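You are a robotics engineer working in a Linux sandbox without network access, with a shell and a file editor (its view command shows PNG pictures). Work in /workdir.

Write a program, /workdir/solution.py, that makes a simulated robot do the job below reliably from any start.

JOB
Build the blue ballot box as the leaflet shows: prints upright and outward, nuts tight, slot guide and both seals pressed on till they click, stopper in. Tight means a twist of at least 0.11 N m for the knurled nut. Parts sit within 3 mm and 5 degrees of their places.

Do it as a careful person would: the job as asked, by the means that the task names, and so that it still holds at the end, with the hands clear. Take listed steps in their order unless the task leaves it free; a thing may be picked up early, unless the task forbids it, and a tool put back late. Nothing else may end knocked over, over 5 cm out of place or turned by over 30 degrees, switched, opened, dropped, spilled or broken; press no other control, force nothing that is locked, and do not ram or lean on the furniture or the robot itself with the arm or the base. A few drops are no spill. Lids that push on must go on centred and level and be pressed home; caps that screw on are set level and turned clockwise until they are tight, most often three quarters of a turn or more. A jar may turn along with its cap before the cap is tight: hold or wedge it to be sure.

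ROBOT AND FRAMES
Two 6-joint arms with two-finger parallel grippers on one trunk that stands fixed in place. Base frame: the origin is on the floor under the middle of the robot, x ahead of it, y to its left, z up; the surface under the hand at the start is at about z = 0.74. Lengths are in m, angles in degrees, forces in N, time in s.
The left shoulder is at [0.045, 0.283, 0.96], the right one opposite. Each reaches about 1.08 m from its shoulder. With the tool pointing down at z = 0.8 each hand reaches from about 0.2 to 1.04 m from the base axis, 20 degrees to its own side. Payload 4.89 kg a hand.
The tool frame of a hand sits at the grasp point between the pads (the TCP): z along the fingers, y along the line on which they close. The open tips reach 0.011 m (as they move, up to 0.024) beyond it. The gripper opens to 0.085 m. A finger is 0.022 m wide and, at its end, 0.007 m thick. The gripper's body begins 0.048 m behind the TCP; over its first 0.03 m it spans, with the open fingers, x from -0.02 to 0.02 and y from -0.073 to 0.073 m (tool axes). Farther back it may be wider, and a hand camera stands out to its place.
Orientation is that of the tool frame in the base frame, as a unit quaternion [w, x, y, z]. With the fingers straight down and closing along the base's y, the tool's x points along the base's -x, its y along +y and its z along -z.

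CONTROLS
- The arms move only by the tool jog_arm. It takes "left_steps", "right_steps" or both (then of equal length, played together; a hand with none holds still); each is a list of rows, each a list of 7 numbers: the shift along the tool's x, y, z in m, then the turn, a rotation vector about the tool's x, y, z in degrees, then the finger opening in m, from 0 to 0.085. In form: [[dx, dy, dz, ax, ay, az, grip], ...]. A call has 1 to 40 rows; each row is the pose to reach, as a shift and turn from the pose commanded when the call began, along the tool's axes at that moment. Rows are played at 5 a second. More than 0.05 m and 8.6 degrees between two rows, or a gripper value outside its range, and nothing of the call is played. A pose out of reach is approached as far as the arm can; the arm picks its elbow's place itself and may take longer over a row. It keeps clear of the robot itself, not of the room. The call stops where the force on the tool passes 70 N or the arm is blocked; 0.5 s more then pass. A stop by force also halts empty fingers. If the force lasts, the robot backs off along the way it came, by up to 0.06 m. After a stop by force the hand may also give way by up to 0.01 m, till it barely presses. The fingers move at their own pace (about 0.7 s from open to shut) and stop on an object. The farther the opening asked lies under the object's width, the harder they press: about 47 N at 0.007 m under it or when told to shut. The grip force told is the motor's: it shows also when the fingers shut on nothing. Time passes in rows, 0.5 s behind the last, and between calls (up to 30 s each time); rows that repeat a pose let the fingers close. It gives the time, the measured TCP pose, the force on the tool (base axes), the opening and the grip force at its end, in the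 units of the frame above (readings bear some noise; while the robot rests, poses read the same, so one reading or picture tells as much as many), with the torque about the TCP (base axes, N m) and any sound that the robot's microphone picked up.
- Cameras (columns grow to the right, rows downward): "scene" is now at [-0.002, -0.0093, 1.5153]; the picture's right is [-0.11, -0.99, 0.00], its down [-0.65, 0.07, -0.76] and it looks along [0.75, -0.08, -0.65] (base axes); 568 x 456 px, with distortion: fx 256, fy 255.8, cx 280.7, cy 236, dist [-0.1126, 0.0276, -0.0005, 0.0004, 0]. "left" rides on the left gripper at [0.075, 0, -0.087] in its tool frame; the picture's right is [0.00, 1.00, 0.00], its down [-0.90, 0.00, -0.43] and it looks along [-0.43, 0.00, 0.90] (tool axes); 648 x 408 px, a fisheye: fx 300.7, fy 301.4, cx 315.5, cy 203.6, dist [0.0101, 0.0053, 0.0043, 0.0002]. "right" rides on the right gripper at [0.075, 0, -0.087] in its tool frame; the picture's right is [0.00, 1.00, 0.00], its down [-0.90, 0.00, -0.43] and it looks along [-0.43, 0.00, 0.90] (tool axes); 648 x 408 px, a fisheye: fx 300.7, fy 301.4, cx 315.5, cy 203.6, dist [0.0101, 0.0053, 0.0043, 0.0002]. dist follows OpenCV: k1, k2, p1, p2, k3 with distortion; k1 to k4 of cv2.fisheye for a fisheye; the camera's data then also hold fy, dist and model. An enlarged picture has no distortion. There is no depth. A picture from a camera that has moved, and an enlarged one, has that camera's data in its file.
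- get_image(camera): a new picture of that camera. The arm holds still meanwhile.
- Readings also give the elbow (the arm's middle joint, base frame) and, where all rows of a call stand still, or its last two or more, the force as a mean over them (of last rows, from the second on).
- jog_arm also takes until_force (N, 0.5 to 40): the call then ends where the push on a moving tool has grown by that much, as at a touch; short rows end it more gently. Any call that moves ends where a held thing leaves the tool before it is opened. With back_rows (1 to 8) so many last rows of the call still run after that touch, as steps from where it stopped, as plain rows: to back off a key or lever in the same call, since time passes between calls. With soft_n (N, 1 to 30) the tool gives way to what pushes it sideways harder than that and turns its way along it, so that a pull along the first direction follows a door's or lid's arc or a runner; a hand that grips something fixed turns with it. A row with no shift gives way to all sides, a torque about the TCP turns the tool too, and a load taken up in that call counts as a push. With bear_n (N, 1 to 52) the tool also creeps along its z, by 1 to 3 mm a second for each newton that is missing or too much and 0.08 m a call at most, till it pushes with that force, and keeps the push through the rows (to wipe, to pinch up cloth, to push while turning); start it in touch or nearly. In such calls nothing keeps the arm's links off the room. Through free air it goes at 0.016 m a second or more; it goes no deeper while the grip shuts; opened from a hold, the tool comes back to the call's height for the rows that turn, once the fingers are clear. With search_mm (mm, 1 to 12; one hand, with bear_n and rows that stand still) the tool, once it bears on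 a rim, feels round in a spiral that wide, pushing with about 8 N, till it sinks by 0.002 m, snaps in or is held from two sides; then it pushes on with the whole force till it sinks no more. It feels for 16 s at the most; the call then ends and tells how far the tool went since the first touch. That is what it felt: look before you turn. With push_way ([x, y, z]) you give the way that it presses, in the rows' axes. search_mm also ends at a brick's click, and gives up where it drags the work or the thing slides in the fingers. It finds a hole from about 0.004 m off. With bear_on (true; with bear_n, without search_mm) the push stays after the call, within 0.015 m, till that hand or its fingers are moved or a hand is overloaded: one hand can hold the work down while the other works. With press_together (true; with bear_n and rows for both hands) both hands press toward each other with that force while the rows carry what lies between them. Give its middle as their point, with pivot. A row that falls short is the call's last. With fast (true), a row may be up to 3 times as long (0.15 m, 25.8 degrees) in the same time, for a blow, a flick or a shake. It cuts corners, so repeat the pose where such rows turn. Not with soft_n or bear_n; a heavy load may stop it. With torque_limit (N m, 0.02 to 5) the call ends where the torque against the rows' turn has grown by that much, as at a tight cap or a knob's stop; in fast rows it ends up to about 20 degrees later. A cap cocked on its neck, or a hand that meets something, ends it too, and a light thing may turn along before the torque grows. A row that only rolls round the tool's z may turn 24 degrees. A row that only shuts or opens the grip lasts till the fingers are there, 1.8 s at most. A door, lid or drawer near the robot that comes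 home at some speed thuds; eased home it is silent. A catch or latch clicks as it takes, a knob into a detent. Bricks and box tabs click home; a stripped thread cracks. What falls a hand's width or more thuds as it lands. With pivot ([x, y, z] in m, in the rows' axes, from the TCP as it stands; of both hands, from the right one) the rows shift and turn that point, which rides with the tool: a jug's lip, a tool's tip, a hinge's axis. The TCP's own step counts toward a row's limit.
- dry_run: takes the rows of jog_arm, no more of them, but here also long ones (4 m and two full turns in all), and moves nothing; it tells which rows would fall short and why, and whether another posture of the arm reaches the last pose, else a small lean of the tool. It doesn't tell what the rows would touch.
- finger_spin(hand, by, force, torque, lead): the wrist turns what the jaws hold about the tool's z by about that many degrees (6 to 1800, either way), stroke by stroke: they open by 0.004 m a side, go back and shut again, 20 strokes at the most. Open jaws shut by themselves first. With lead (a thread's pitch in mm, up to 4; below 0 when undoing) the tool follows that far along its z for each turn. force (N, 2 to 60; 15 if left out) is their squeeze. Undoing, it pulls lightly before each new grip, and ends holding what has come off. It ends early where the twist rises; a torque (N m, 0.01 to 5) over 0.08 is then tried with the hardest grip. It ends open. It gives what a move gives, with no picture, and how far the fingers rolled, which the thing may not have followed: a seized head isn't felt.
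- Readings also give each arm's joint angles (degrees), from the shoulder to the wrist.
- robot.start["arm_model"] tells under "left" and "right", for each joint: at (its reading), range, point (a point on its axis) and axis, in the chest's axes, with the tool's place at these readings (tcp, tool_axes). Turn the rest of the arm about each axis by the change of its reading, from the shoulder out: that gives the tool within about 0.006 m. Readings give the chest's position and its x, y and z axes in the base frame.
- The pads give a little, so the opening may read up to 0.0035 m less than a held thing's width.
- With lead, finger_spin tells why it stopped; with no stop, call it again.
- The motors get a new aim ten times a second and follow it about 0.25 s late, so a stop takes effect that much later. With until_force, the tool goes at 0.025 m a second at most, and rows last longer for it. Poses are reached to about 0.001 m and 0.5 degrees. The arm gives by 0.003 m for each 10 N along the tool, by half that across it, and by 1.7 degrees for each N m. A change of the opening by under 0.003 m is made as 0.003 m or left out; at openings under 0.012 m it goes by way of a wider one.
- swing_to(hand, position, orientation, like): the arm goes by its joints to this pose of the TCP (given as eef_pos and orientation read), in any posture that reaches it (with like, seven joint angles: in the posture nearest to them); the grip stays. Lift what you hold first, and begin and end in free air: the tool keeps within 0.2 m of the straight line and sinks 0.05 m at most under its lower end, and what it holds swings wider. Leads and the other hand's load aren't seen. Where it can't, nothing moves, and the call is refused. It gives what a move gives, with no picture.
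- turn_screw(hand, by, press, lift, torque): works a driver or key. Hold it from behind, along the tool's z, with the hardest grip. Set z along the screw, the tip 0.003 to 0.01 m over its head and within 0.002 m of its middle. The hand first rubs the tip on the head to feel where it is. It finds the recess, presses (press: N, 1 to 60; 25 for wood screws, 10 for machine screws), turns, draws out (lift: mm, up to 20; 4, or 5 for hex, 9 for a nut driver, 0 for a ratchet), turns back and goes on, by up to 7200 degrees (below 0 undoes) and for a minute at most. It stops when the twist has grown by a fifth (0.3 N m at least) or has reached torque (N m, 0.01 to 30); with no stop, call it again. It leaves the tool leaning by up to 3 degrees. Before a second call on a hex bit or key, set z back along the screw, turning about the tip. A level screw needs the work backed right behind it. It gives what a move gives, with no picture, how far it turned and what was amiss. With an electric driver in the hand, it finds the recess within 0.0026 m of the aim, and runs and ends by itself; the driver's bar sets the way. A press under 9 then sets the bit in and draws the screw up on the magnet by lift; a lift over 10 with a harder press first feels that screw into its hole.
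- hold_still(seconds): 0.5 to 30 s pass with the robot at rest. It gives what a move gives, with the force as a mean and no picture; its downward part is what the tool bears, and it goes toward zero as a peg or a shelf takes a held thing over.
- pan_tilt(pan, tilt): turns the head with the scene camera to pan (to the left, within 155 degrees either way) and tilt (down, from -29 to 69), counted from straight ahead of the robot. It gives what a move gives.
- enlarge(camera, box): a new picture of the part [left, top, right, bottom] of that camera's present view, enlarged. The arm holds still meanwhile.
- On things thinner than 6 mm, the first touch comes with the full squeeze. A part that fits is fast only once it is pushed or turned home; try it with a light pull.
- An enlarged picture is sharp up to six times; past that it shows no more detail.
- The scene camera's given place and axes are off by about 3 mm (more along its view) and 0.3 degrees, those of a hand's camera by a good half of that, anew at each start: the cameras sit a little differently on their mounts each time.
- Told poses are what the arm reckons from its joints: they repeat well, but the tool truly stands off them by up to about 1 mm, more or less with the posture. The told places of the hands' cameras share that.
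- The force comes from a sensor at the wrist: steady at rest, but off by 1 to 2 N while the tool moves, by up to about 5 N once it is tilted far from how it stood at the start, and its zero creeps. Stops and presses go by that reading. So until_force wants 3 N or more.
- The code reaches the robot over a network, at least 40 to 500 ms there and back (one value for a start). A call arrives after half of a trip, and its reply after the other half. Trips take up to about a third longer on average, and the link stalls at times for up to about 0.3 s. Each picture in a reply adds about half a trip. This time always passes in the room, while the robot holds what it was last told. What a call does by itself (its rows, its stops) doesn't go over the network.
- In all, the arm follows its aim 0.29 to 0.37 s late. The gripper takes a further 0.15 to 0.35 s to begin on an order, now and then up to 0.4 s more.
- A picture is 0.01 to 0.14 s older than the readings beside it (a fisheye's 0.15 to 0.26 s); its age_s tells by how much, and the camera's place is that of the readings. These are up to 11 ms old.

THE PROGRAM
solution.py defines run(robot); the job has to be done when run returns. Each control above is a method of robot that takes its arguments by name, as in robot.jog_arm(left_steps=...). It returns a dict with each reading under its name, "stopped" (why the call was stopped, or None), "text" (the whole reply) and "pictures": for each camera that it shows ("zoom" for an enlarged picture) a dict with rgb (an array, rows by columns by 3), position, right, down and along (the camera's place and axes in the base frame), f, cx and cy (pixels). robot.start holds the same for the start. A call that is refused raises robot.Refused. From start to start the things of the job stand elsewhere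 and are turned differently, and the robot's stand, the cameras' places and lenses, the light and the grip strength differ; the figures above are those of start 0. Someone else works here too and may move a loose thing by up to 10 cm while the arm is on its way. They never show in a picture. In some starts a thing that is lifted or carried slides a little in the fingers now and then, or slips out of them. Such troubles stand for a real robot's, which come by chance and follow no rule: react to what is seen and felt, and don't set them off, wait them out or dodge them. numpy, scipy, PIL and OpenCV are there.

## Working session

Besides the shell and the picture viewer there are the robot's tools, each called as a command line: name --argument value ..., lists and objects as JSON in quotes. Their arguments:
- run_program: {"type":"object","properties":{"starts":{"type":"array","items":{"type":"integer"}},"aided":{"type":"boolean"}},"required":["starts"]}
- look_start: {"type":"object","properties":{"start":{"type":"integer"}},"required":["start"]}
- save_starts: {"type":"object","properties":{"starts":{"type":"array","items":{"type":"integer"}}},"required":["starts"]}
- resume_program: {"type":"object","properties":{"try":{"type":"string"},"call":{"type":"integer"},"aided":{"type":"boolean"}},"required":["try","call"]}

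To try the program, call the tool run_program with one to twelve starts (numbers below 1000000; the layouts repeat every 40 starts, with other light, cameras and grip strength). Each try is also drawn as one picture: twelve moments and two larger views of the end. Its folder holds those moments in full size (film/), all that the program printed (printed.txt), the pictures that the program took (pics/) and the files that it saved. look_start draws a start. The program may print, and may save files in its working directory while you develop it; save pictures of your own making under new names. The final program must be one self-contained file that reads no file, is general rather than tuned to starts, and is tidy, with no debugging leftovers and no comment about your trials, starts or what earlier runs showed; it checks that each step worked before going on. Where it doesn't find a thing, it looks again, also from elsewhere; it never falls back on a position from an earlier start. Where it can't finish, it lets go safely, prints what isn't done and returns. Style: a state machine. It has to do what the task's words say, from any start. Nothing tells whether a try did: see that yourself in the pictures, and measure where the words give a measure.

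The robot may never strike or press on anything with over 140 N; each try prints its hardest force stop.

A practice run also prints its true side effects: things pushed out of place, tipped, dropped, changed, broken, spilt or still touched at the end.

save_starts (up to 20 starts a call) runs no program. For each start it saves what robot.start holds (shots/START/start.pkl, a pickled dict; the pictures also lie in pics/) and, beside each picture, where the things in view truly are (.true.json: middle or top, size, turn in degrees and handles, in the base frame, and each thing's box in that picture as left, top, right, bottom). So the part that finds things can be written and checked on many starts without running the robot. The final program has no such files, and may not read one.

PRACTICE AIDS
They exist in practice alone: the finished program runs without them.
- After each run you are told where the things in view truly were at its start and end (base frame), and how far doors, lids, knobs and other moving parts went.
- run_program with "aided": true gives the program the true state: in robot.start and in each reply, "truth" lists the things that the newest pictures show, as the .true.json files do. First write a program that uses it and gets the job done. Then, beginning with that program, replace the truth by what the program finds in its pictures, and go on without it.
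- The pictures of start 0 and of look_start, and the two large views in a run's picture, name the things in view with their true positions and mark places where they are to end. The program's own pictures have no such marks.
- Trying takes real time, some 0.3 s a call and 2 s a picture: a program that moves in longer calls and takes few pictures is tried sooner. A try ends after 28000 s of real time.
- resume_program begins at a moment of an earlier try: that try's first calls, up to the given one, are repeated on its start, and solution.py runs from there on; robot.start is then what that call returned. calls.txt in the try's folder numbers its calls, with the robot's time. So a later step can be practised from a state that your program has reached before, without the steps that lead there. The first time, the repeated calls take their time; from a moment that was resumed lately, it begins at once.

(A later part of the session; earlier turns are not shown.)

```bash
cd /workdir && mkdir -p bak/c7 && cp dev/*.py dev/*.sh bak/c7/ && wc -l dev/p*.py && cat dev/build.sh && cat dev/p1_geom.py dev/p2_shapes.py
```

```text
   214 dev/p1_geom.py
    79 dev/p2_shapes.py
   234 dev/p3_vision.py
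   223 dev/p4_find.py
   250 dev/p5_arm.py
   283 dev/p6_bench.py
   173 dev/p7_plan.py
   496 dev/p8_skills.py
   131 dev/p9_job.py
    10 dev/probes.py
  2093 total
#!/bin/sh
# usage: build.sh [extra files]
cd /workdir && cat dev/p[0-9]_*.py "$@" > solution.py && python3 -c "import ast;ast.parse(open('solution.py').read())"
"""Builds the blue ballot box with two arms and their hand cameras.

The right hand fits every part. The left hand fetches the panels and passes them over.
Parts are found by colour or shape, then measured by fitting their edges in enlarged pictures.
Poses are 4 x 4 matrices in the base frame; lengths are in m, angles in degrees.
"""
import collections
import copy
import enum
import functools
import itertools

import cv2
import numpy as np
from scipy.spatial import ConvexHull
from scipy.spatial.transform import Rotation

# ---------------------------------------------------------------- poses

MM = 0.001
TABLE = 0.74
UP = np.array([0.0, 0.0, 1.0])


def at(x=0.0, y=0.0, z=0.0):
    T = np.eye(4)
    T[:3, 3] = x, y, z
    return T


def turned(rotvec):
    T = np.eye(4)
    T[:3, :3] = cv2.Rodrigues(np.radians(np.asarray(rotvec, float)))[0]
    return T


def rx(angle):
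    return turned([angle, 0, 0])


def ry(angle):
    return turned([0, angle, 0])


def rz(angle):
    return turned([0, 0, angle])


def inv(T):
    out = np.eye(4)
    out[:3, :3] = T[:3, :3].T
    out[:3, 3] = -T[:3, :3].T @ T[:3, 3]
    return out


def apply(T, points):
    return np.asarray(points, float) @ T[:3, :3].T + T[:3, 3]


def norm(v):
    return np.linalg.norm(v, axis=-1)


def unit(v):
    return v / np.maximum(norm(v), 1e-12)[..., None]


def rotvec_of(T):
    return Rotation.from_matrix(T[:3, :3]).as_rotvec(degrees=True)


def nudge(step):
    """The pose made of a shift (first three numbers) and a rotation vector (last three)."""
    return at(*step[:3]) @ turned(step[3:])


def site(x=0.0, y=0.0, z=0.0, turn=0.0):
    """A pose from a place in mm and a turn about z."""
    return at(x * MM, y * MM, z * MM) @ rz(turn)


def yaw_of(T):
    return np.degrees(np.arctan2(T[1, 0], T[0, 0]))


def lean_of(T):
    return np.degrees(np.arccos(np.clip(T[2, 2], -1, 1)))


def levelled(T, z):
    """The pose set upright at that height."""
    return at(*T[:2, 3], z) @ rz(yaw_of(T))


def angle_between(A, B):
    return norm(rotvec_of(inv(A) @ B))


def apart(A, B):
    return norm(A[:3, 3] - B[:3, 3])


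def wrap(angle, period=360.0):
    return (angle + period / 2) % period - period / 2


DOWN = ry(180)


def pointing(yaw, tilt=0.0):
    """A tool that points down, then swung by tilt away from its camera's side."""
    return rz(yaw) @ ry(-tilt) @ DOWN


# ---------------------------------------------------------------- solids

class Solid:
    """A convex body: its faces hide things, and its edges, if sharp, can be measured in pictures."""

    def __init__(self, points, sharp=True):
        self.points, self.sharp = np.asarray(points, float), sharp
        hull = ConvexHull(self.points)
        normals = hull.equations[:, :3]
        edges = [(*np.delete(hull.simplices[i], k), i, j)
                 for i, near in enumerate(hull.neighbors) for k, j in enumerate(near)
                 if j > i and normals[i] @ normals[j] < 1 - 1e-7]
        a, b, i, j = np.array(edges).T
        self.a, self.b, self.n1, self.n2 = self.points[a], self.points[b], normals[i], normals[j]
        self.planes = np.unique(np.round(hull.equations, 7), axis=0)
        self.low, self.high = self.points.min(0), self.points.max(0)

    def edges(self, eye):
        """The ends of the outline's edges and the sharp creases seen from eye."""
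        f1 = ((eye - self.a) * self.n1).sum(1) > 0
        f2 = ((eye - self.a) * self.n2).sum(1) > 0
        seen = (f1 != f2) | (f1 & f2 & ((self.n1 * self.n2).sum(1) < 0.8))
        return self.a[seen], self.b[seen]

    def hides(self, points, eye, grow):
        """Which sight lines from points to eye pass through the body grown by that much."""
        start = points @ self.planes[:, :3].T + self.planes[:, 3] - grow
        end = self.planes[:, :3] @ eye + self.planes[:, 3] - grow
        rise = end - start
        cross = -start / np.where(np.abs(rise) < 1e-12, 1e-12, rise)
        enter = np.where(rise < 0, cross, 0).max(1).clip(0)
        leave = np.where(rise >= 0, cross, 1).min(1).clip(None, 1)
        return enter < leave


def block(x, y, z, sharp=True):
    """A box from ranges in mm; a single number means plus and minus that."""
    spans = [s if isinstance(s, tuple) else (-s, s) for s in (x, y, z)]
    return Solid(np.array(list(itertools.product(*spans))) * MM, sharp)


def circle(radius, z, x=0.0, y=0.0, sides=32):
    a = np.linspace(0, 2 * np.pi, sides + 1)
    return np.stack([x + radius * np.cos(a), y + radius * np.sin(a), np.full_like(a, z)], 1) * MM


def lathe(profile, x=0.0, y=0.0, sides=32):
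    """A round body from (radius, height) pairs in mm."""
    return Solid(np.vstack([circle(r, z, x, y, sides)[1:] for r, z in profile]))


def rectangle(x, y, z):
    (x0, x1), (y0, y1) = [s if isinstance(s, tuple) else (-s, s) for s in (x, y)]
    return np.array([[x0, y0, z], [x1, y0, z], [x1, y1, z], [x0, y1, z], [x0, y0, z]]) * MM


class Shape:
    """A part's model: solids, and further lines that show on it, such as the rims of holes."""

    def __init__(self, solids, lines=(), bulk=None):
        self.solids, self.lines = list(solids), list(lines)
        self.points = np.vstack([s.points for s in self.solids] + self.lines)
        self.low, self.high = self.points.min(0), self.points.max(0)
        self.middle = (self.low + self.high) / 2
        self.corners = np.array(list(itertools.product(*zip(self.low, self.high))))
        bulk = bulk or self.solids
        self.middles = np.array([(s.low + s.high) / 2 for s in bulk])
        self.halves = np.array([(s.high - s.low) / 2 for s in bulk])

    def moved(self, T):
        return Shape([Solid(apply(T, s.points), s.sharp) for s in self.solids], [apply(T, line) for line in self.lines])

    def boxes(self, pose):
        """Its bulk as rows of middle, half sizes and axes."""
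        axes = np.tile(pose[:3, :3].T.ravel(), (len(self.middles), 1))
        return np.hstack([apply(pose, self.middles), self.halves, axes])


def extents(boxes):
    """How far boxes reach from their middles along the base frame's axes."""
    return np.abs(boxes[:, 6:].reshape(-1, 3, 3) * boxes[:, 3:6, None]).sum(1)


def clearance(first, second):
    """The gap between two sets of boxes, capped at 5 cm; negative where they overlap."""
    if not len(first) or not len(second):
        return 0.05
    spread = np.abs(first[:, None, :3] - second[None, :, :3]) - extents(first)[:, None] - extents(second)[None]
    i, j = np.nonzero(spread.max(2) < 0.05)
    if not len(i):
        return 0.05
    a, b = first[i], second[j]
    A, B = a[:, 6:].reshape(-1, 3, 3), b[:, 6:].reshape(-1, 3, 3)
    crosses = np.cross(A[:, :, None], B[:, None]).reshape(-1, 9, 3)
    crosses = np.where(norm(crosses)[..., None] > 1e-3, unit(crosses), A[:, :1])
    axes = np.concatenate([A, B, crosses], 1)
    gaps = (np.abs(axes @ (b[:, :3] - a[:, :3])[..., None])
            - np.abs(axes @ A.transpose(0, 2, 1)) @ a[:, 3:6, None]
            - np.abs(axes @ B.transpose(0, 2, 1)) @ b[:, 3:6, None])
    return float(min(0.05, gaps.max(1).min()))


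# ---------------------------------------------------------------- the parts, in mm from their feet

FLOOR, RIM, POST_HIGH, PANEL_HIGH, PLATE, SLOT_Y = 10.0, 16.0, 110.0, 109.0, 4.0, -32.0
SIGNS = [(1, 1), (-1, 1), (-1, -1), (1, -1)]
CORNERS = [(90 * i, 65 * j) for i, j in SIGNS]
ROD_TIPS = [152.4, 137.5, 152.4, 137.5]


def rod(corner, foot):
    tip = ROD_TIPS[corner]
    return lathe([(2.5, foot), (2.5, tip - 1.4), (1.5, tip)], *CORNERS[corner], sides=16)


def post_block(i, j):
    rings = [(2.15, 11, 0), (2.15, 11, POST_HIGH - 2), (3.35, 10, POST_HIGH)]
    return Solid(np.vstack([rectangle((a * i, b * i), (a * j, b * j), z) for a, b, z in rings]))


def panel(half):
    rim = [(half - 2.6, 0), (half, 2.6), (half, PANEL_HIGH - 2.6), (half - 2.6, PANEL_HIGH)]
    return Shape([Solid(np.array([(i * x, y, z) for x, z in rim for i in (-1, 1) for y in (-1.5, 1.5)]) * MM)])


def handle():
    bar = apply(at(0, 14 * MM, 34.8 * MM) @ ry(90), lathe([(4.5, -32), (4.5, 32)], sides=16).points)
    return [Solid(bar)] + [lathe([(4.5, PLATE), (4.5, 30)], x, 14, sides=16) for x in (-40, 40)]


RODS = [rod(k, RIM) for k in range(4)]
WALLS = [wall for s in (-1, 1) for wall in (block((101.7 * s, 105.6 * s), 80.6, (0, RIM)),
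                                            block(105.6, (76.7 * s, 80.6 * s), (0, RIM)))]
BASE = Shape([block(105.6, 80.6, (0, RIM))] + RODS, [rectangle(101.7, 76.7, RIM)],
             [block(105.6, 80.6, (0, FLOOR))] + WALLS + RODS)
FINISHED = Shape([block(111, 86, (0, 162))])
POST = Shape([post_block(i, j) for i, j in SIGNS] + [lathe([(6, 0), (6, POST_HIGH)])],
             [circle(3, 0), circle(3, POST_HIGH)], [block(11, 11, (0, POST_HIGH))])
WINDOW, PRINTED = panel(58), panel(83)
TOP = Shape([block(105.5, 80.5, (0, PLATE))] + handle(),
            [circle(3.15, PLATE, x, y) for x, y in CORNERS] + [rectangle(51.2, (SLOT_Y - 8, SLOT_Y + 8), PLATE)],
            [block(105.5, 80.5, (0, PLATE)), block(45, (9, 19), (PLATE, 39.5))])
NUT = Shape([lathe([(9.75, 4.45), (9.75, 13.3), (9.05, 14.05)]), lathe([(7.05, 0), (7.05, 4.45)])],
            [circle(3.2, 0), circle(2.85, 14.05)])
SEAL = Shape([lathe([(8, 0), (8, 15.05), (6, 17.1)])], [circle(2.9, 0)])
GUIDE = Shape([block(55, 14, (7, 19)), block(50.3, 7.4, (0, 7))], [rectangle(45, 4, 19)])
STOPPER = Shape([block(50, 9, (10, 13.2)), block(16.8, 5.8, (13.2, 28), sharp=False), block(44.2, 3.5, (0, 10))])
HOLDER = Shape([block(110, 25, (0, 10))] + [block((x - 3, x + 3), 3, (10, 42), sharp=False) for x in (-84, -28, 28, 84)])
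RACK = Shape([block(75, 75, (0, 8)), block((30, 50), 75, (8, 29)), block((-50, -30), 75, (8, 29))])
STAND = Shape([block(55, 20, (0, 5)), block(54, 12, (5, 17))], [rectangle(46, 4.3, 17)])


def finger_tip(gap):
    """How far the tips reach beyond the grasp point at that opening."""
    return -0.0323 + np.sqrt(0.05715 ** 2 - (gap / 2 - 0.005) ** 2)


def pad_outlines(gap):
    """The edges of both pads that stand out against the table in the hand's own picture."""
    y, z = gap / 2 / MM, finger_tip(gap) / MM
    ends = [[(-10.7, y, z - 34), (-10.7, y, z - 4)], [(-7, y, z), (7, y, z)],
            [(11.3, y + 1, z - 1.15), (11.3, y + 5.5, z - 1.15)], [(11.3, y + 6.4, z - 4), (11.3, y + 6.4, z - 11)]]
    return [np.array(line) * [MM, s * MM, MM] for line in ends for s in (-1, 1)]


@functools.lru_cache(None)
def hand_at(opening):
    """The hand at that opening in mm; its first four boxes are the fingers."""
    y, z = opening / 2, finger_tip(opening * MM) / MM
    pairs = [(11, y, y + 6.5, z - 38, z), (8, y + 6, y + 14, z - 43, z - 4.5),
             (16, y + 1, y + 33, z - 58, z - 41), (20, 4 + y / 2, max(67, y + 33), -95, z - 56)]
    seen = [block(x, (s * inner, s * outer), (back, front)) for x, inner, outer, back, front in pairs for s in (-1, 1)]
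    seen += [block(20, 42, (-100, -47))]
    behind = [block(38, 38, (-290, -100)), block((30, 98), 17, (-118, -80)), block((-56, -30), 17, (-120, -82))]
    return Shape(seen, bulk=seen + behind)


def hand_shape(gap):
    return hand_at(round(gap / MM))
```

```bash
cd /workdir && cat dev/p3_vision.py dev/p4_find.py
```

```text
# ---------------------------------------------------------------- pictures

def camera_of(picture):
    T = at(*picture["position"])
    axes = np.stack([picture[k] for k in ("right", "down", "along")], 1)
    T[:3, :3] = Rotation.from_matrix(axes).as_matrix()
    return T


class View:
    """An enlarged picture, with the camera's pose and what may hide things in it."""

    def __init__(self, picture, camera):
        self.rgb = picture["rgb"].astype(np.float32)
        self.smooth = cv2.GaussianBlur(self.rgb, (0, 0), 0.8)
        self.f = picture["f"]
        self.centre = np.array([picture["cx"], picture["cy"]])
        self.size = np.array(self.rgb.shape[1::-1])
        self.camera = camera
        self.screens, self.fields = [], {}
        self.heeded = np.ones(self.rgb.shape[:2], np.float32)
        grain = (self.rgb - self.smooth)[::3, ::3]
        self.faint = max(0.9, 0.6 * float(np.median(norm(grain))))

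    @property
    def eye(self):
        return self.camera[:3, 3]

    def project(self, points):
        local = (points - self.eye) @ self.camera[:3, :3]
        return local[..., :2] / np.maximum(local[..., 2:], 1e-3) * self.f + self.centre

    def inside(self, uv, border=0):
        return ((uv >= border) & (uv <= self.size - 1 - border)).all(-1)

    def on_level(self, uv, z):
        """Where the sight lines through these pixels meet the height z."""
        flat = (np.asarray(uv, float) - self.centre) / self.f
        rays = np.concatenate([flat, np.ones_like(flat[..., :1])], -1) @ self.camera[:3, :3].T
        return self.eye + rays * (z - self.eye[2]) / rays[..., 2:]

    def pixel(self, point):
        """The size of a pixel at that point."""
        return float((point - self.eye) @ self.camera[:3, 2]) / self.f

    def edge_field(self, blur):
        """Strength and direction of the edges, as a doubled angle, spread over blur pixels."""
        if 0 not in self.fields:
            gx = cv2.Sobel(self.smooth, cv2.CV_32F, 1, 0) / 8
            gy = cv2.Sobel(self.smooth, cv2.CV_32F, 0, 1) / 8
            xx, yy, xy = (gx * gx).sum(2), (gy * gy).sum(2), (gx * gy).sum(2)
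            self.fields[0] = np.dstack([xx - yy, 2 * xy]) / (xx + yy + (3 * self.faint) ** 2)[..., None]
        blur = max(1, round(blur))
        if blur not in self.fields:
            self.fields[blur] = cv2.GaussianBlur(self.fields[0], (0, 0), blur)
        return self.fields[blur]

    def silhouette(self, solids, pose):
        drawn = np.zeros(self.rgb.shape[:2], np.uint8)
        for solid in solids:
            uv = self.project(apply(pose, solid.points)).clip(-3e4, 3e4)
            cv2.fillConvexPoly(drawn, cv2.convexHull(np.int32(uv.round())), 1)
        return drawn

    def unexplained(self, slabs, bodies, edge):
        """Where the picture shows neither the table's edge, nor the rims of these slabs, nor these bodies."""
        v, u = np.indices(self.rgb.shape[:2])
        known = np.uint8(np.abs(self.on_level(np.dstack([u, v]), TABLE)[..., 0] - edge) < 4 * MM)
        layers = [(*item, True) for item in slabs] + [(*item, False) for item in bodies + self.screens]
        for shape, pose, slab in sorted(layers, key=lambda layer: apply(layer[1], layer[0].points)[:, 2].max()):
            known[self.silhouette(shape.solids, pose) > 0] = not slab
            if slab:
                u, v = np.int32(self.project(apply(pose, outline(self, shape, pose, (), 2.0)[0]))).T
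                known[v, u] = 1
        return cv2.distanceTransform(1 - known, cv2.DIST_L2, 3) > 5

    def only(self, heeded):
        """A copy that is blind to edges outside this mask."""
        blank = copy.copy(self)
        blank.heeded = np.float32(heeded)
        blank.screens, blank.fields = [], {0: self.edge_field(1) * blank.heeded[..., None]}
        return blank


def hidden(points, eye, screens, grow=0.0):
    """Which points are hidden from the eye by these pairs of shape and pose."""
    out = np.zeros(len(points), bool)
    for shape, pose in screens:
        local = apply(inv(pose), points), apply(inv(pose), eye)
        for solid in shape.solids:
            out |= solid.hides(*local, grow)
    return out


def sample(image, uv):
    """The image's values at pixel places given as rows by columns by 2."""
    uv = uv.astype(np.float32)
    return cv2.remap(image, uv[..., 0], uv[..., 1], cv2.INTER_LINEAR)


def outline(view, shape, pose, screens, spacing=5.0):
    """Points and directions along the shape's visible edges, in its own frame."""
    eye = apply(inv(pose), view.eye)
    pieces = [s.edges(eye) for s in shape.solids if s.sharp] + [(line[:-1], line[1:]) for line in shape.lines]
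    a, b = (np.vstack(p) for p in zip(*pieces))
    length = norm(view.project(apply(pose, a)) - view.project(apply(pose, b))).clip(0, 3000)
    ends = np.cumsum(length)
    marks = np.arange(spacing / 2, ends[-1], spacing)
    k = np.searchsorted(ends, marks)
    points = b[k] - (b - a)[k] * ((ends[k] - marks) / length[k])[:, None]
    ways = unit(b - a)[k]
    keep = view.inside(view.project(apply(pose, points)), 4)
    points, ways = points[keep], ways[keep]
    placed = apply(pose, points)
    keep = ~hidden(placed, view.eye, [(shape, pose)], -0.05 * MM)
    keep &= ~hidden(placed, view.eye, view.screens + list(screens), 0.7 * MM)
    return points[keep], ways[keep]


def across(view, pose, points, ways):
    """Pixel places of edge points, and the directions across the edges there."""
    uv = view.project(apply(pose, points))
    along = unit(view.project(apply(pose, points + ways * 1e-4)) - uv)
    return uv, along[:, ::-1] * [1, -1]


def edge_offsets(view, uv, normals, reach):
    """How far along each normal the likeliest edge lies; nan where there is none."""
    steps = np.arange(-np.ceil(reach) - 2, np.ceil(reach) + 2.1, 0.5)
    line = uv[:, None] + normals[:, None] * steps[:, None]
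    side = (normals[:, ::-1] * [1, -1])[:, None]
    profile = sum(sample(view.smooth, line + side * k) for k in (-2, -1, 0, 1, 2)) / 5
    slope = norm(profile[:, 4:] - profile[:, :-4]) / 2
    slope[~view.inside(line[:, 2:-2], 3) | (sample(view.heeded, line[:, 2:-2]) < 0.5)] = 0
    before, here, after = slope[:, :-2], slope[:, 1:-1], slope[:, 2:]
    steps = steps[3:-3]
    peak = (here >= before) & (here > after) & (here > view.faint) & (before * after > 0)
    merit = peak * np.sqrt(here) * np.exp(-(steps / reach) ** 2)
    rows, k = np.arange(len(uv)), merit.argmax(1)
    bend = (before - 2 * here + after)[rows, k]
    fine = 0.25 * (before - after)[rows, k] / np.minimum(bend, -1e-6)
    return np.where(peak[rows, k], steps[k] + fine, np.nan)


def refine(views, shape, pose, spread, screens=(), reach=6.0, prior=None):
    """Fits the shape's pose to the edges; also gives the share of its edges that were seen.

    spread tells how far the pose may be from the prior, along and about the shape's axes.
    """
    prior = pose if prior is None else prior
    spread = np.asarray(spread, float)
    probes = np.array([nudge(s) for s in np.diag([1e-5] * 3 + [5e-3] * 3)])
    share, expected = 0.0, sum(len(outline(view, shape, prior, screens)[0]) for view in views)
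    for span in (reach, reach, 0.7 * reach, 0.5 * reach, 2.5, 2.0, 2.0):
        span = max(span, 2.0)
        found, total = [], 0
        for view in views:
            points, ways = outline(view, shape, pose, screens)
            if len(points):
                uv, normals = across(view, pose, points, ways)
                offset = edge_offsets(view, uv, normals, span)
                ok = np.isfinite(offset)
                found.append((view, points[ok], normals[ok], uv[ok] + normals[ok] * offset[ok, None]))
                total += len(points)
        if sum(len(f[1]) for f in found) < 8:
            return pose, 0.0

        def misses(T):
            return np.concatenate([((v.project(apply(T, p)) - goal) * n).sum(1) for v, p, n, goal in found])

        for _ in range(3):
            miss = misses(pose)
            slope = np.stack([(misses(pose @ P) - miss) for P in probes], 1) / ([1e-5] * 3 + [5e-3] * 3)
            weight = 1 / (1 + (miss / (0.3 * span)) ** 2) ** 2 * min(1.0, 150 / len(miss))
            off = inv(prior) @ pose
            drift = np.concatenate([off[:3, 3], rotvec_of(off)]) / spread
            J = slope * spread
            step = np.linalg.solve(J.T @ (J * weight[:, None]) + np.eye(6), -J.T @ (weight * miss) - drift)
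            pose = pose @ nudge(step * spread)
        share = float((np.abs(misses(pose)) < 1.0).sum()) / max(total, 0.8 * expected, 30)
    return pose, share


def rank(view, shape, poses, screens, blur, count=250):
    """Scores poses that are much like the middle one by how well the edges follow the shape at so many points."""
    points, ways = outline(view, shape, poses[len(poses) // 2], screens)
    if not len(points):
        return np.zeros(len(poses))
    pick = np.linspace(0, len(points) - 1, min(len(points), count)).astype(int)
    points, ways = points[pick], ways[pick]
    turn, shift = poses[:, :3, :3].transpose(0, 2, 1), poses[:, None, :3, 3]
    uv = view.project(points @ turn + shift)
    u, v = np.moveaxis(unit(view.project((points + ways * 1e-4) @ turn + shift) - uv), -1, 0)
    field = sample(view.edge_field(blur), uv)
    return (field[..., 0] * (v * v - u * u) - field[..., 1] * 2 * u * v).mean(1)


def likeliest(view, shape, pose, spread, screens, tries):
    """The best places on a grid within twice the spread of that pose, and its pitch in pixels."""
    points = outline(view, shape, pose, screens)[0]
    if not len(points):
        return [], 0.0
    uv = view.project(apply(pose, points))
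    travel = np.array([np.percentile(norm(view.project(apply(pose @ nudge(2 * s), points)) - uv), 80)
                       for s in np.diag(spread)])
    pitch = 2.5
    while np.prod(2 * np.round(travel / pitch) + 1) > 5000:
        pitch *= 1.1
    counts = np.round(travel / pitch).astype(int)
    cells = np.array(list(itertools.product(*[range(-n, n + 1) for n in counts])))
    steps = cells * 2 * spread / np.maximum(counts, 1)
    poses = np.tile(np.eye(4), (len(steps), 1, 1))
    poses[:, :3, :3] = Rotation.from_rotvec(steps[:, 3:], degrees=True).as_matrix()
    poses[:, :3, 3] = steps[:, :3]
    poses = pose @ poses
    score = rank(view, shape, poses, screens, pitch / 2)
    best = []
    while len(best) < tries and np.isfinite(score.max()):
        best.append(poses[score.argmax()])
        score[np.abs(cells - cells[score.argmax()]).max(1) < 2] = -np.inf
    return best, pitch


def locate(views, shape, pose, spread, screens=(), tries=4):
    """Searches for the shape within twice the spread of that pose, and fits it."""
    spread = np.asarray(spread, float)
    best = pose, 0.0
    for free in (np.ones(6), [1, 1, 0, 0, 0, 0], [1, 0, 1, 0, 0, 0]):
        starts, pitch = likeliest(views[0], shape, best[0], spread * free, screens, tries)
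        fits = [refine(views, shape, T, spread, screens, 1.2 * pitch, pose) for T in starts]
        best, tries = max([best] + fits, key=lambda fit: fit[1]), 1
    return best


# ---------------------------------------------------------------- finding things

MAP_CORNER, MAP_SIZE = np.array([0.54, -0.85]), (580, 1250)
TINTS = {"blue": ((-2.0, 0.45), (-0.1, 3.0)), "yellow": ((-0.15, -4.0), (0.35, -0.52)),
         "red": ((0.42, -0.35), (3.0, 0.6)), "wood": ((0.1, -0.52), (0.42, -0.12)),
         "teal": ((-0.8, 0.0), (-0.13, 0.42)), "table": ((-0.08, -0.08), (0.08, 0.08))}
RESTING = np.array([2 * MM, 2 * MM, 0.4 * MM, 0.15, 0.15, 1.5])
RACK_SLOTS = [at(0, y * MM, 8 * MM) for y in (-54, -18, 18, 54)]
RACK_PANELS = ["window", "window", "printed", "printed"]
SHAPES = {"base": BASE, "post": POST, "window": WINDOW, "printed": PRINTED, "top": TOP, "nut": NUT, "seal": SEAL,
          "guide": GUIDE, "stopper": STOPPER, "holder": HOLDER, "rack": RACK, "stand": STAND}


def from_above(view, image, height):
    """The image as a map of the level that high over the table, at 1 mm a pixel."""
    middle = view.on_level(view.centre, TABLE + height)
    square = middle + 0.05 * np.array([(i, j, 0) for i, j in SIGNS])
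    cells = (square[:, :2] - MAP_CORNER) / MM
    warp = cv2.getPerspectiveTransform(np.float32(view.project(square)), np.float32(cells))
    return cv2.warpPerspective(np.float32(image), warp, MAP_SIZE)


def tinted(view, name):
    """Where the picture has that tint against the table's, and where it is bright enough to tell."""
    logs = np.log(view.smooth + 2)
    ratios, light = logs[..., ::2] - logs[..., 1:2], view.smooth.max(2)
    plain = (norm(ratios - [0.11, -0.18]) < 0.15) & (light > 60)
    if not plain.any():
        return plain, plain
    ratios -= np.median(ratios[plain], 0)
    clear = light > (0.42 if name == "red" else 0.3) * np.median(light[plain])
    return clear & (ratios > TINTS[name][0]).all(2) & (ratios < TINTS[name][1]).all(2), clear


def table_edge(views):
    """How far ahead the table begins."""
    votes = sum(from_above(view, np.dstack([tinted(view, "table")[0], view.rgb[..., 0] >= 0]), 0.0) for view in views)
    plain, seen = votes.sum(0).T
    return MAP_CORNER[0] + np.argmax(plain > 0.5 * seen + 1) * MM


def patches(views, name, height, lengths, widths):
    """Table poses, x along their length, of the patches that have that tint and size (mm)."""
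    votes = sum(from_above(view, np.dstack(tinted(view, name)), height) for view in views)
    mask = cv2.morphologyEx(np.uint8(votes[..., 0] > 0.4 * votes[..., 1] + 0.05), cv2.MORPH_OPEN, np.ones((3, 3)))
    poses = []
    for contour in cv2.findContours(mask, cv2.RETR_EXTERNAL, cv2.CHAIN_APPROX_SIMPLE)[0]:
        middle, size, angle = cv2.minAreaRect(contour)
        if lengths[0] < max(size) < lengths[1] and widths[0] < min(size) < widths[1]:
            poses.append(at(*(MAP_CORNER + np.multiply(middle, MM)), TABLE) @ rz(angle + 90 * (size[1] > size[0])))
    return poses


def bores(views, height, screens):
    """Places of small dark holes with a brighter ring all round, that high over the table and not part of a screen."""
    ring, places = cv2.circle(np.zeros((11, 11), np.uint8), (5, 5), 5, 1), []
    for view in views:
        grey = from_above(view, view.smooth.mean(2), height)
        darkness = (cv2.erode(grey, ring) - cv2.blur(grey, (3, 3))) / (cv2.dilate(grey, ring) + 20)
        for cell in np.argwhere((darkness > 0.22) & (darkness == cv2.dilate(darkness, np.ones((15, 15))))):
            place = at(*(MAP_CORNER + cell[::-1] * MM), TABLE)
            hole = apply(place, [[0, 0, height], [0, 0, height - 12 * MM]])
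            if not hidden(hole, view.eye, screens).any() and all(apart(place, other) > 2 * MM for other in places):
                places.append(place)
    return places


def facing(views, shape, pose, count=2):
    """The views that show most of the shape, the best first."""
    def merit(view):
        uv = view.project(apply(pose, shape.corners))
        return view.inside(uv, 10).mean() - 0.3 * norm(uv.mean(0) - view.centre) / view.size[0]
    ranked = sorted(views, key=merit, reverse=True)[:count]
    return ranked[:1] + [view for view in ranked[1:] if merit(view) > 0.6]


def overlap(view, shape, pose, tint):
    """How well the shape's silhouette agrees with the patch of that tint round it, from 0 to 1."""
    drawn = view.silhouette(shape.solids, pose)
    near = cv2.distanceTransform(1 - drawn, cv2.DIST_L2, 3) < 0.012 / view.pixel(pose[:3, 3])
    patch = tinted(view, tint)[0] & near
    return (patch & drawn).sum() / max(1, (patch | drawn).sum())


def best_fit(views, shape, guesses, screens=(), tint=None):
    """The best of the fits from these pairs of pose and spread, with its share."""
    def merit(fit):
        return fit[1] + (3 * overlap(facing(views, shape, fit[0])[0], shape, fit[0], tint) if tint else 0)
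    return max((locate(facing(views, shape, pose), shape, pose, spread, screens) for pose, spread in guesses), key=merit)


def stopper_guesses(T):
    """It may stand on the table or in its stand, or lie on either side."""
    standing = [(T @ at(z=z * MM), RESTING * [1, 1, 1.5, 6, 10, 1]) for z in (1, 7)]
    lying = [(T @ at(z=9 * MM) @ rx(s * 90) @ at(z=-14 * MM), RESTING * [1, 0.4, 5, 20, 10, 0.1]) for s in (-1, 1)]
    return standing + lying


def candidates(kind, views, screens):
    """For each place where such a thing may be, the poses and spreads worth fitting."""
    if kind in ("base", "top"):
        return [[(T @ rz(turn), RESTING) for turn in (0, 180)[:1 + (kind == "top")]]
                for T in patches(views, "blue", 8 * MM, (190, 250), (140, 195))]
    if kind == "guide":
        return [[(T, RESTING)] for T in patches(views, "yellow", 16 * MM, (90, 130), (15, 45))]
    if kind == "stopper":
        return [stopper_guesses(T) for T in patches(views, "red", 16 * MM, (75, 125), (8, 45))]
    if kind == "seal":
        return [[(T, RESTING)] for T in patches(views, "red", 12 * MM, (10, 30), (9, 24))]
    if kind == "stand":
        return [[(T, RESTING * [2, 2, 1, 1, 1, 2])] for T in patches(views, "wood", 10 * MM, (95, 140), (22, 58))]
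    if kind == "nut":
        return [[(T, RESTING * [0.5, 0.5, 1, 1, 1, 0.01])] for T in bores(views, 14 * MM, screens)]
    if kind == "post":
        return [[(T @ at(z=10 * MM), RESTING * [0.5, 0.5, 1, 2, 2, 15])] for T in bores(views, 120 * MM, screens)]
    wide = RESTING * [8, 8, 1, 1, 1, 5]
    by_foot = [[(T @ rz(turn) @ at(y=y * MM), wide) for turn in range(0, 360, 90) for y in (0, 40)]
               for T in patches(views, "wood", 8 * MM, (135, 215), (60, 215))]
    by_windows = [[(T @ rz(turn) @ at(y=36 * MM), wide) for turn in (0, 180)]
                  for view in views for T in patches([view], "teal", 70 * MM, (90, 170), (25, 140))]
    return by_foot + by_windows


FULL_RACK = Shape(RACK.solids + [SHAPES[kind].moved(slot).solids[0] for slot, kind in zip(RACK_SLOTS, RACK_PANELS)])


def find(kind, views, screens, edge):
    """The poses of all such things in the views, each with the share of its edges seen, the best first."""
    shape = FULL_RACK if kind == "rack" else SHAPES[kind]
    places = [guesses for guesses in candidates(kind, views, screens) if guesses[0][0][0, 3] > edge + 6 * MM]
    tint = "red" if kind == "stopper" else None
    fits = sorted((best_fit(views, shape, guesses, screens, tint) for guesses in places), key=lambda fit: -fit[1])
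    return [fit for k, fit in enumerate(fits) if all(apart(fit[0], other[0]) > 12 * MM for other in fits[:k])]


# ---------------------------------------------------------------- finding what has fallen

ROUND = ("nut", "seal")
PANELS = ("window", "printed")
TINT_OF = {"seal": "red", "stopper": "red", "guide": "yellow"}
LEANING = [rx(90), rx(70), rx(45), rx(15), rx(90) @ rz(90) @ rx(-20)]
ATTITUDES = {"post": [ry(0), ry(90)], "nut": [ry(0), ry(59), ry(90), ry(180)], "seal": [ry(0), ry(90), ry(180)],
             "guide": [rx(0), rx(47), rx(90), rx(180), ry(90)], "stopper": [rx(0), rx(61), rx(102), rx(180)],
             "top": [rx(0), rx(20), rx(45)], "window": LEANING, "printed": LEANING}


def resting(shape, attitude):
    """The pose in which the shape rests in that attitude, with its middle over the origin."""
    return at(*-apply(attitude, shape.middle)[:2], -apply(attitude, shape.points)[:, 2].min()) @ attitude


def spread_of(kind, pose, shift, rise, turn, tilt):
    """A spread along and about a thing's axes, from those in the level and out of it (mm and degrees)."""
    steep = np.abs(pose[2, :3])
    flat = np.sqrt(np.maximum(0, 1 - steep ** 2))
    turns = np.hypot(steep * turn, flat * tilt) * [1, 1, 0.001 if kind in ROUND else 1]
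    return np.concatenate([np.hypot(flat * shift, steep * rise) * MM, turns])


def sweep(view, kind, ground, count):
    """The likeliest poses of such a thing, in each attitude at each of the best few places, and their pitch in pixels."""
    shape = SHAPES[kind]
    size = norm(shape.high - shape.low)
    pitch = np.clip(size / 25, 2.5 * MM, 7 * MM)
    middle = view.on_level(view.size / 2, TABLE)
    line = np.arange(-0.22, 0.22, pitch)
    places = ground(middle[:2] + np.stack(np.meshgrid(line, line), -1).reshape(-1, 2))
    pixel = view.pixel(middle)
    window = (int(size / pixel),) * 2
    bends = cv2.blur(norm(view.edge_field(1)), window) - norm(cv2.blur(view.edge_field(1), window))
    places = places[view.inside(view.project(places))]
    places = places[bends[tuple(np.int32(view.project(places))[:, ::-1].T)] > 0.7 * pixel / size]
    if not len(places):
        return [], pitch / pixel
    places = np.insert(places, len(places) // 2, middle, 0)
    tables = []
    for attitude in ATTITUDES[kind]:
        plumb = abs(attitude[2, 2]) > 0.99
        period = 1 if plumb and kind in ROUND else 180 if plumb or np.abs(attitude[2, :2]).max() > 0.99 else 360
        poses = [rz(yaw) @ resting(shape, attitude) for yaw in np.arange(0, period, np.degrees(2 * pitch / size))]
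        shifts = np.zeros((len(places), 4, 4))
        shifts[:, :3, 3] = places
        tables.append((poses, np.array([rank(view, shape, T + shifts, (), pitch / pixel / 2, 70) for T in poses])))
    best, guesses = np.max([scores.max(0) for _, scores in tables], 0), []
    while len(guesses) < count * len(tables) and best.max() > 0:
        near = norm(places - places[best.argmax()]) < max(0.012, size / 5)
        for poses, scores in tables:
            turn, place = np.unravel_index(np.where(near, scores, -1).argmax(), scores.shape)
            guesses.append(at(*places[place]) @ poses[turn])
        best[near] = 0
    return guesses, pitch / pixel


def evidence(view, kind, pose):
    """How well the edges bear out such a thing there, weighed by the share of the edges near by that it accounts for."""
    shape, pixel = SHAPES[kind], view.pixel(pose[:3, 3])
    length = 5 * len(outline(view, shape, pose, ())[0]) * pixel / norm(shape.high - shape.low)
    away = cv2.distanceTransform(1 - view.silhouette(shape.solids, pose), cv2.DIST_L2, 3)
    edges = norm(view.edge_field(1)) ** 2
    own = edges[away < 2 + MM / pixel].sum() / (edges[away < 8 * MM / pixel].sum() + 1)
    return own ** 2 * length * (rank(view, shape, pose[None], (), 0.35 * MM / pixel)[0] - 0.15)


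def fallen(kind, views, ground, hints):
    """The pose of such a thing, however it lies, and the evidence for it; hints are poses to try besides."""
    shape = SHAPES[kind]

    def fit(pose, reach):
        snug, loose = spread_of(kind, pose, 3, 0.4, 8, 0.15), spread_of(kind, pose, 4, 12, 8, 10)
        seated = refine(views, shape, pose, snug, (), reach)[0]
        propped = refine(views, shape, refine(views[:1], shape, pose, loose, (), 1.5 * reach)[0], loose, (), reach, pose)[0]
        return max(((T, weight * np.mean([evidence(view, kind, T) for view in views]))
                    for T, weight in ((seated, 1.0), (propped, 0.88))), key=lambda fit: fit[1])

    guesses, pitch = sweep(views[0], kind, ground, 4 if len(views) == 1 else 1)
    guesses += [locate(views, shape, T, spread_of(kind, T, 2, 1.5, 10, 1), (), 2)[0] for T in hints]
    best = max((fit(pose, 1.2 * pitch) for pose in guesses), key=lambda fit: fit[1], default=None)
    if best is None:
        return None, 0.0
    twins = [best[0] @ at(*shape.middle) @ turn @ at(*-shape.middle) for turn in (rx(0), rx(180), ry(180))]
    return max([best] + [fit(pose, 0.6 * pitch) for pose in twins], key=lambda fit: fit[1])
```

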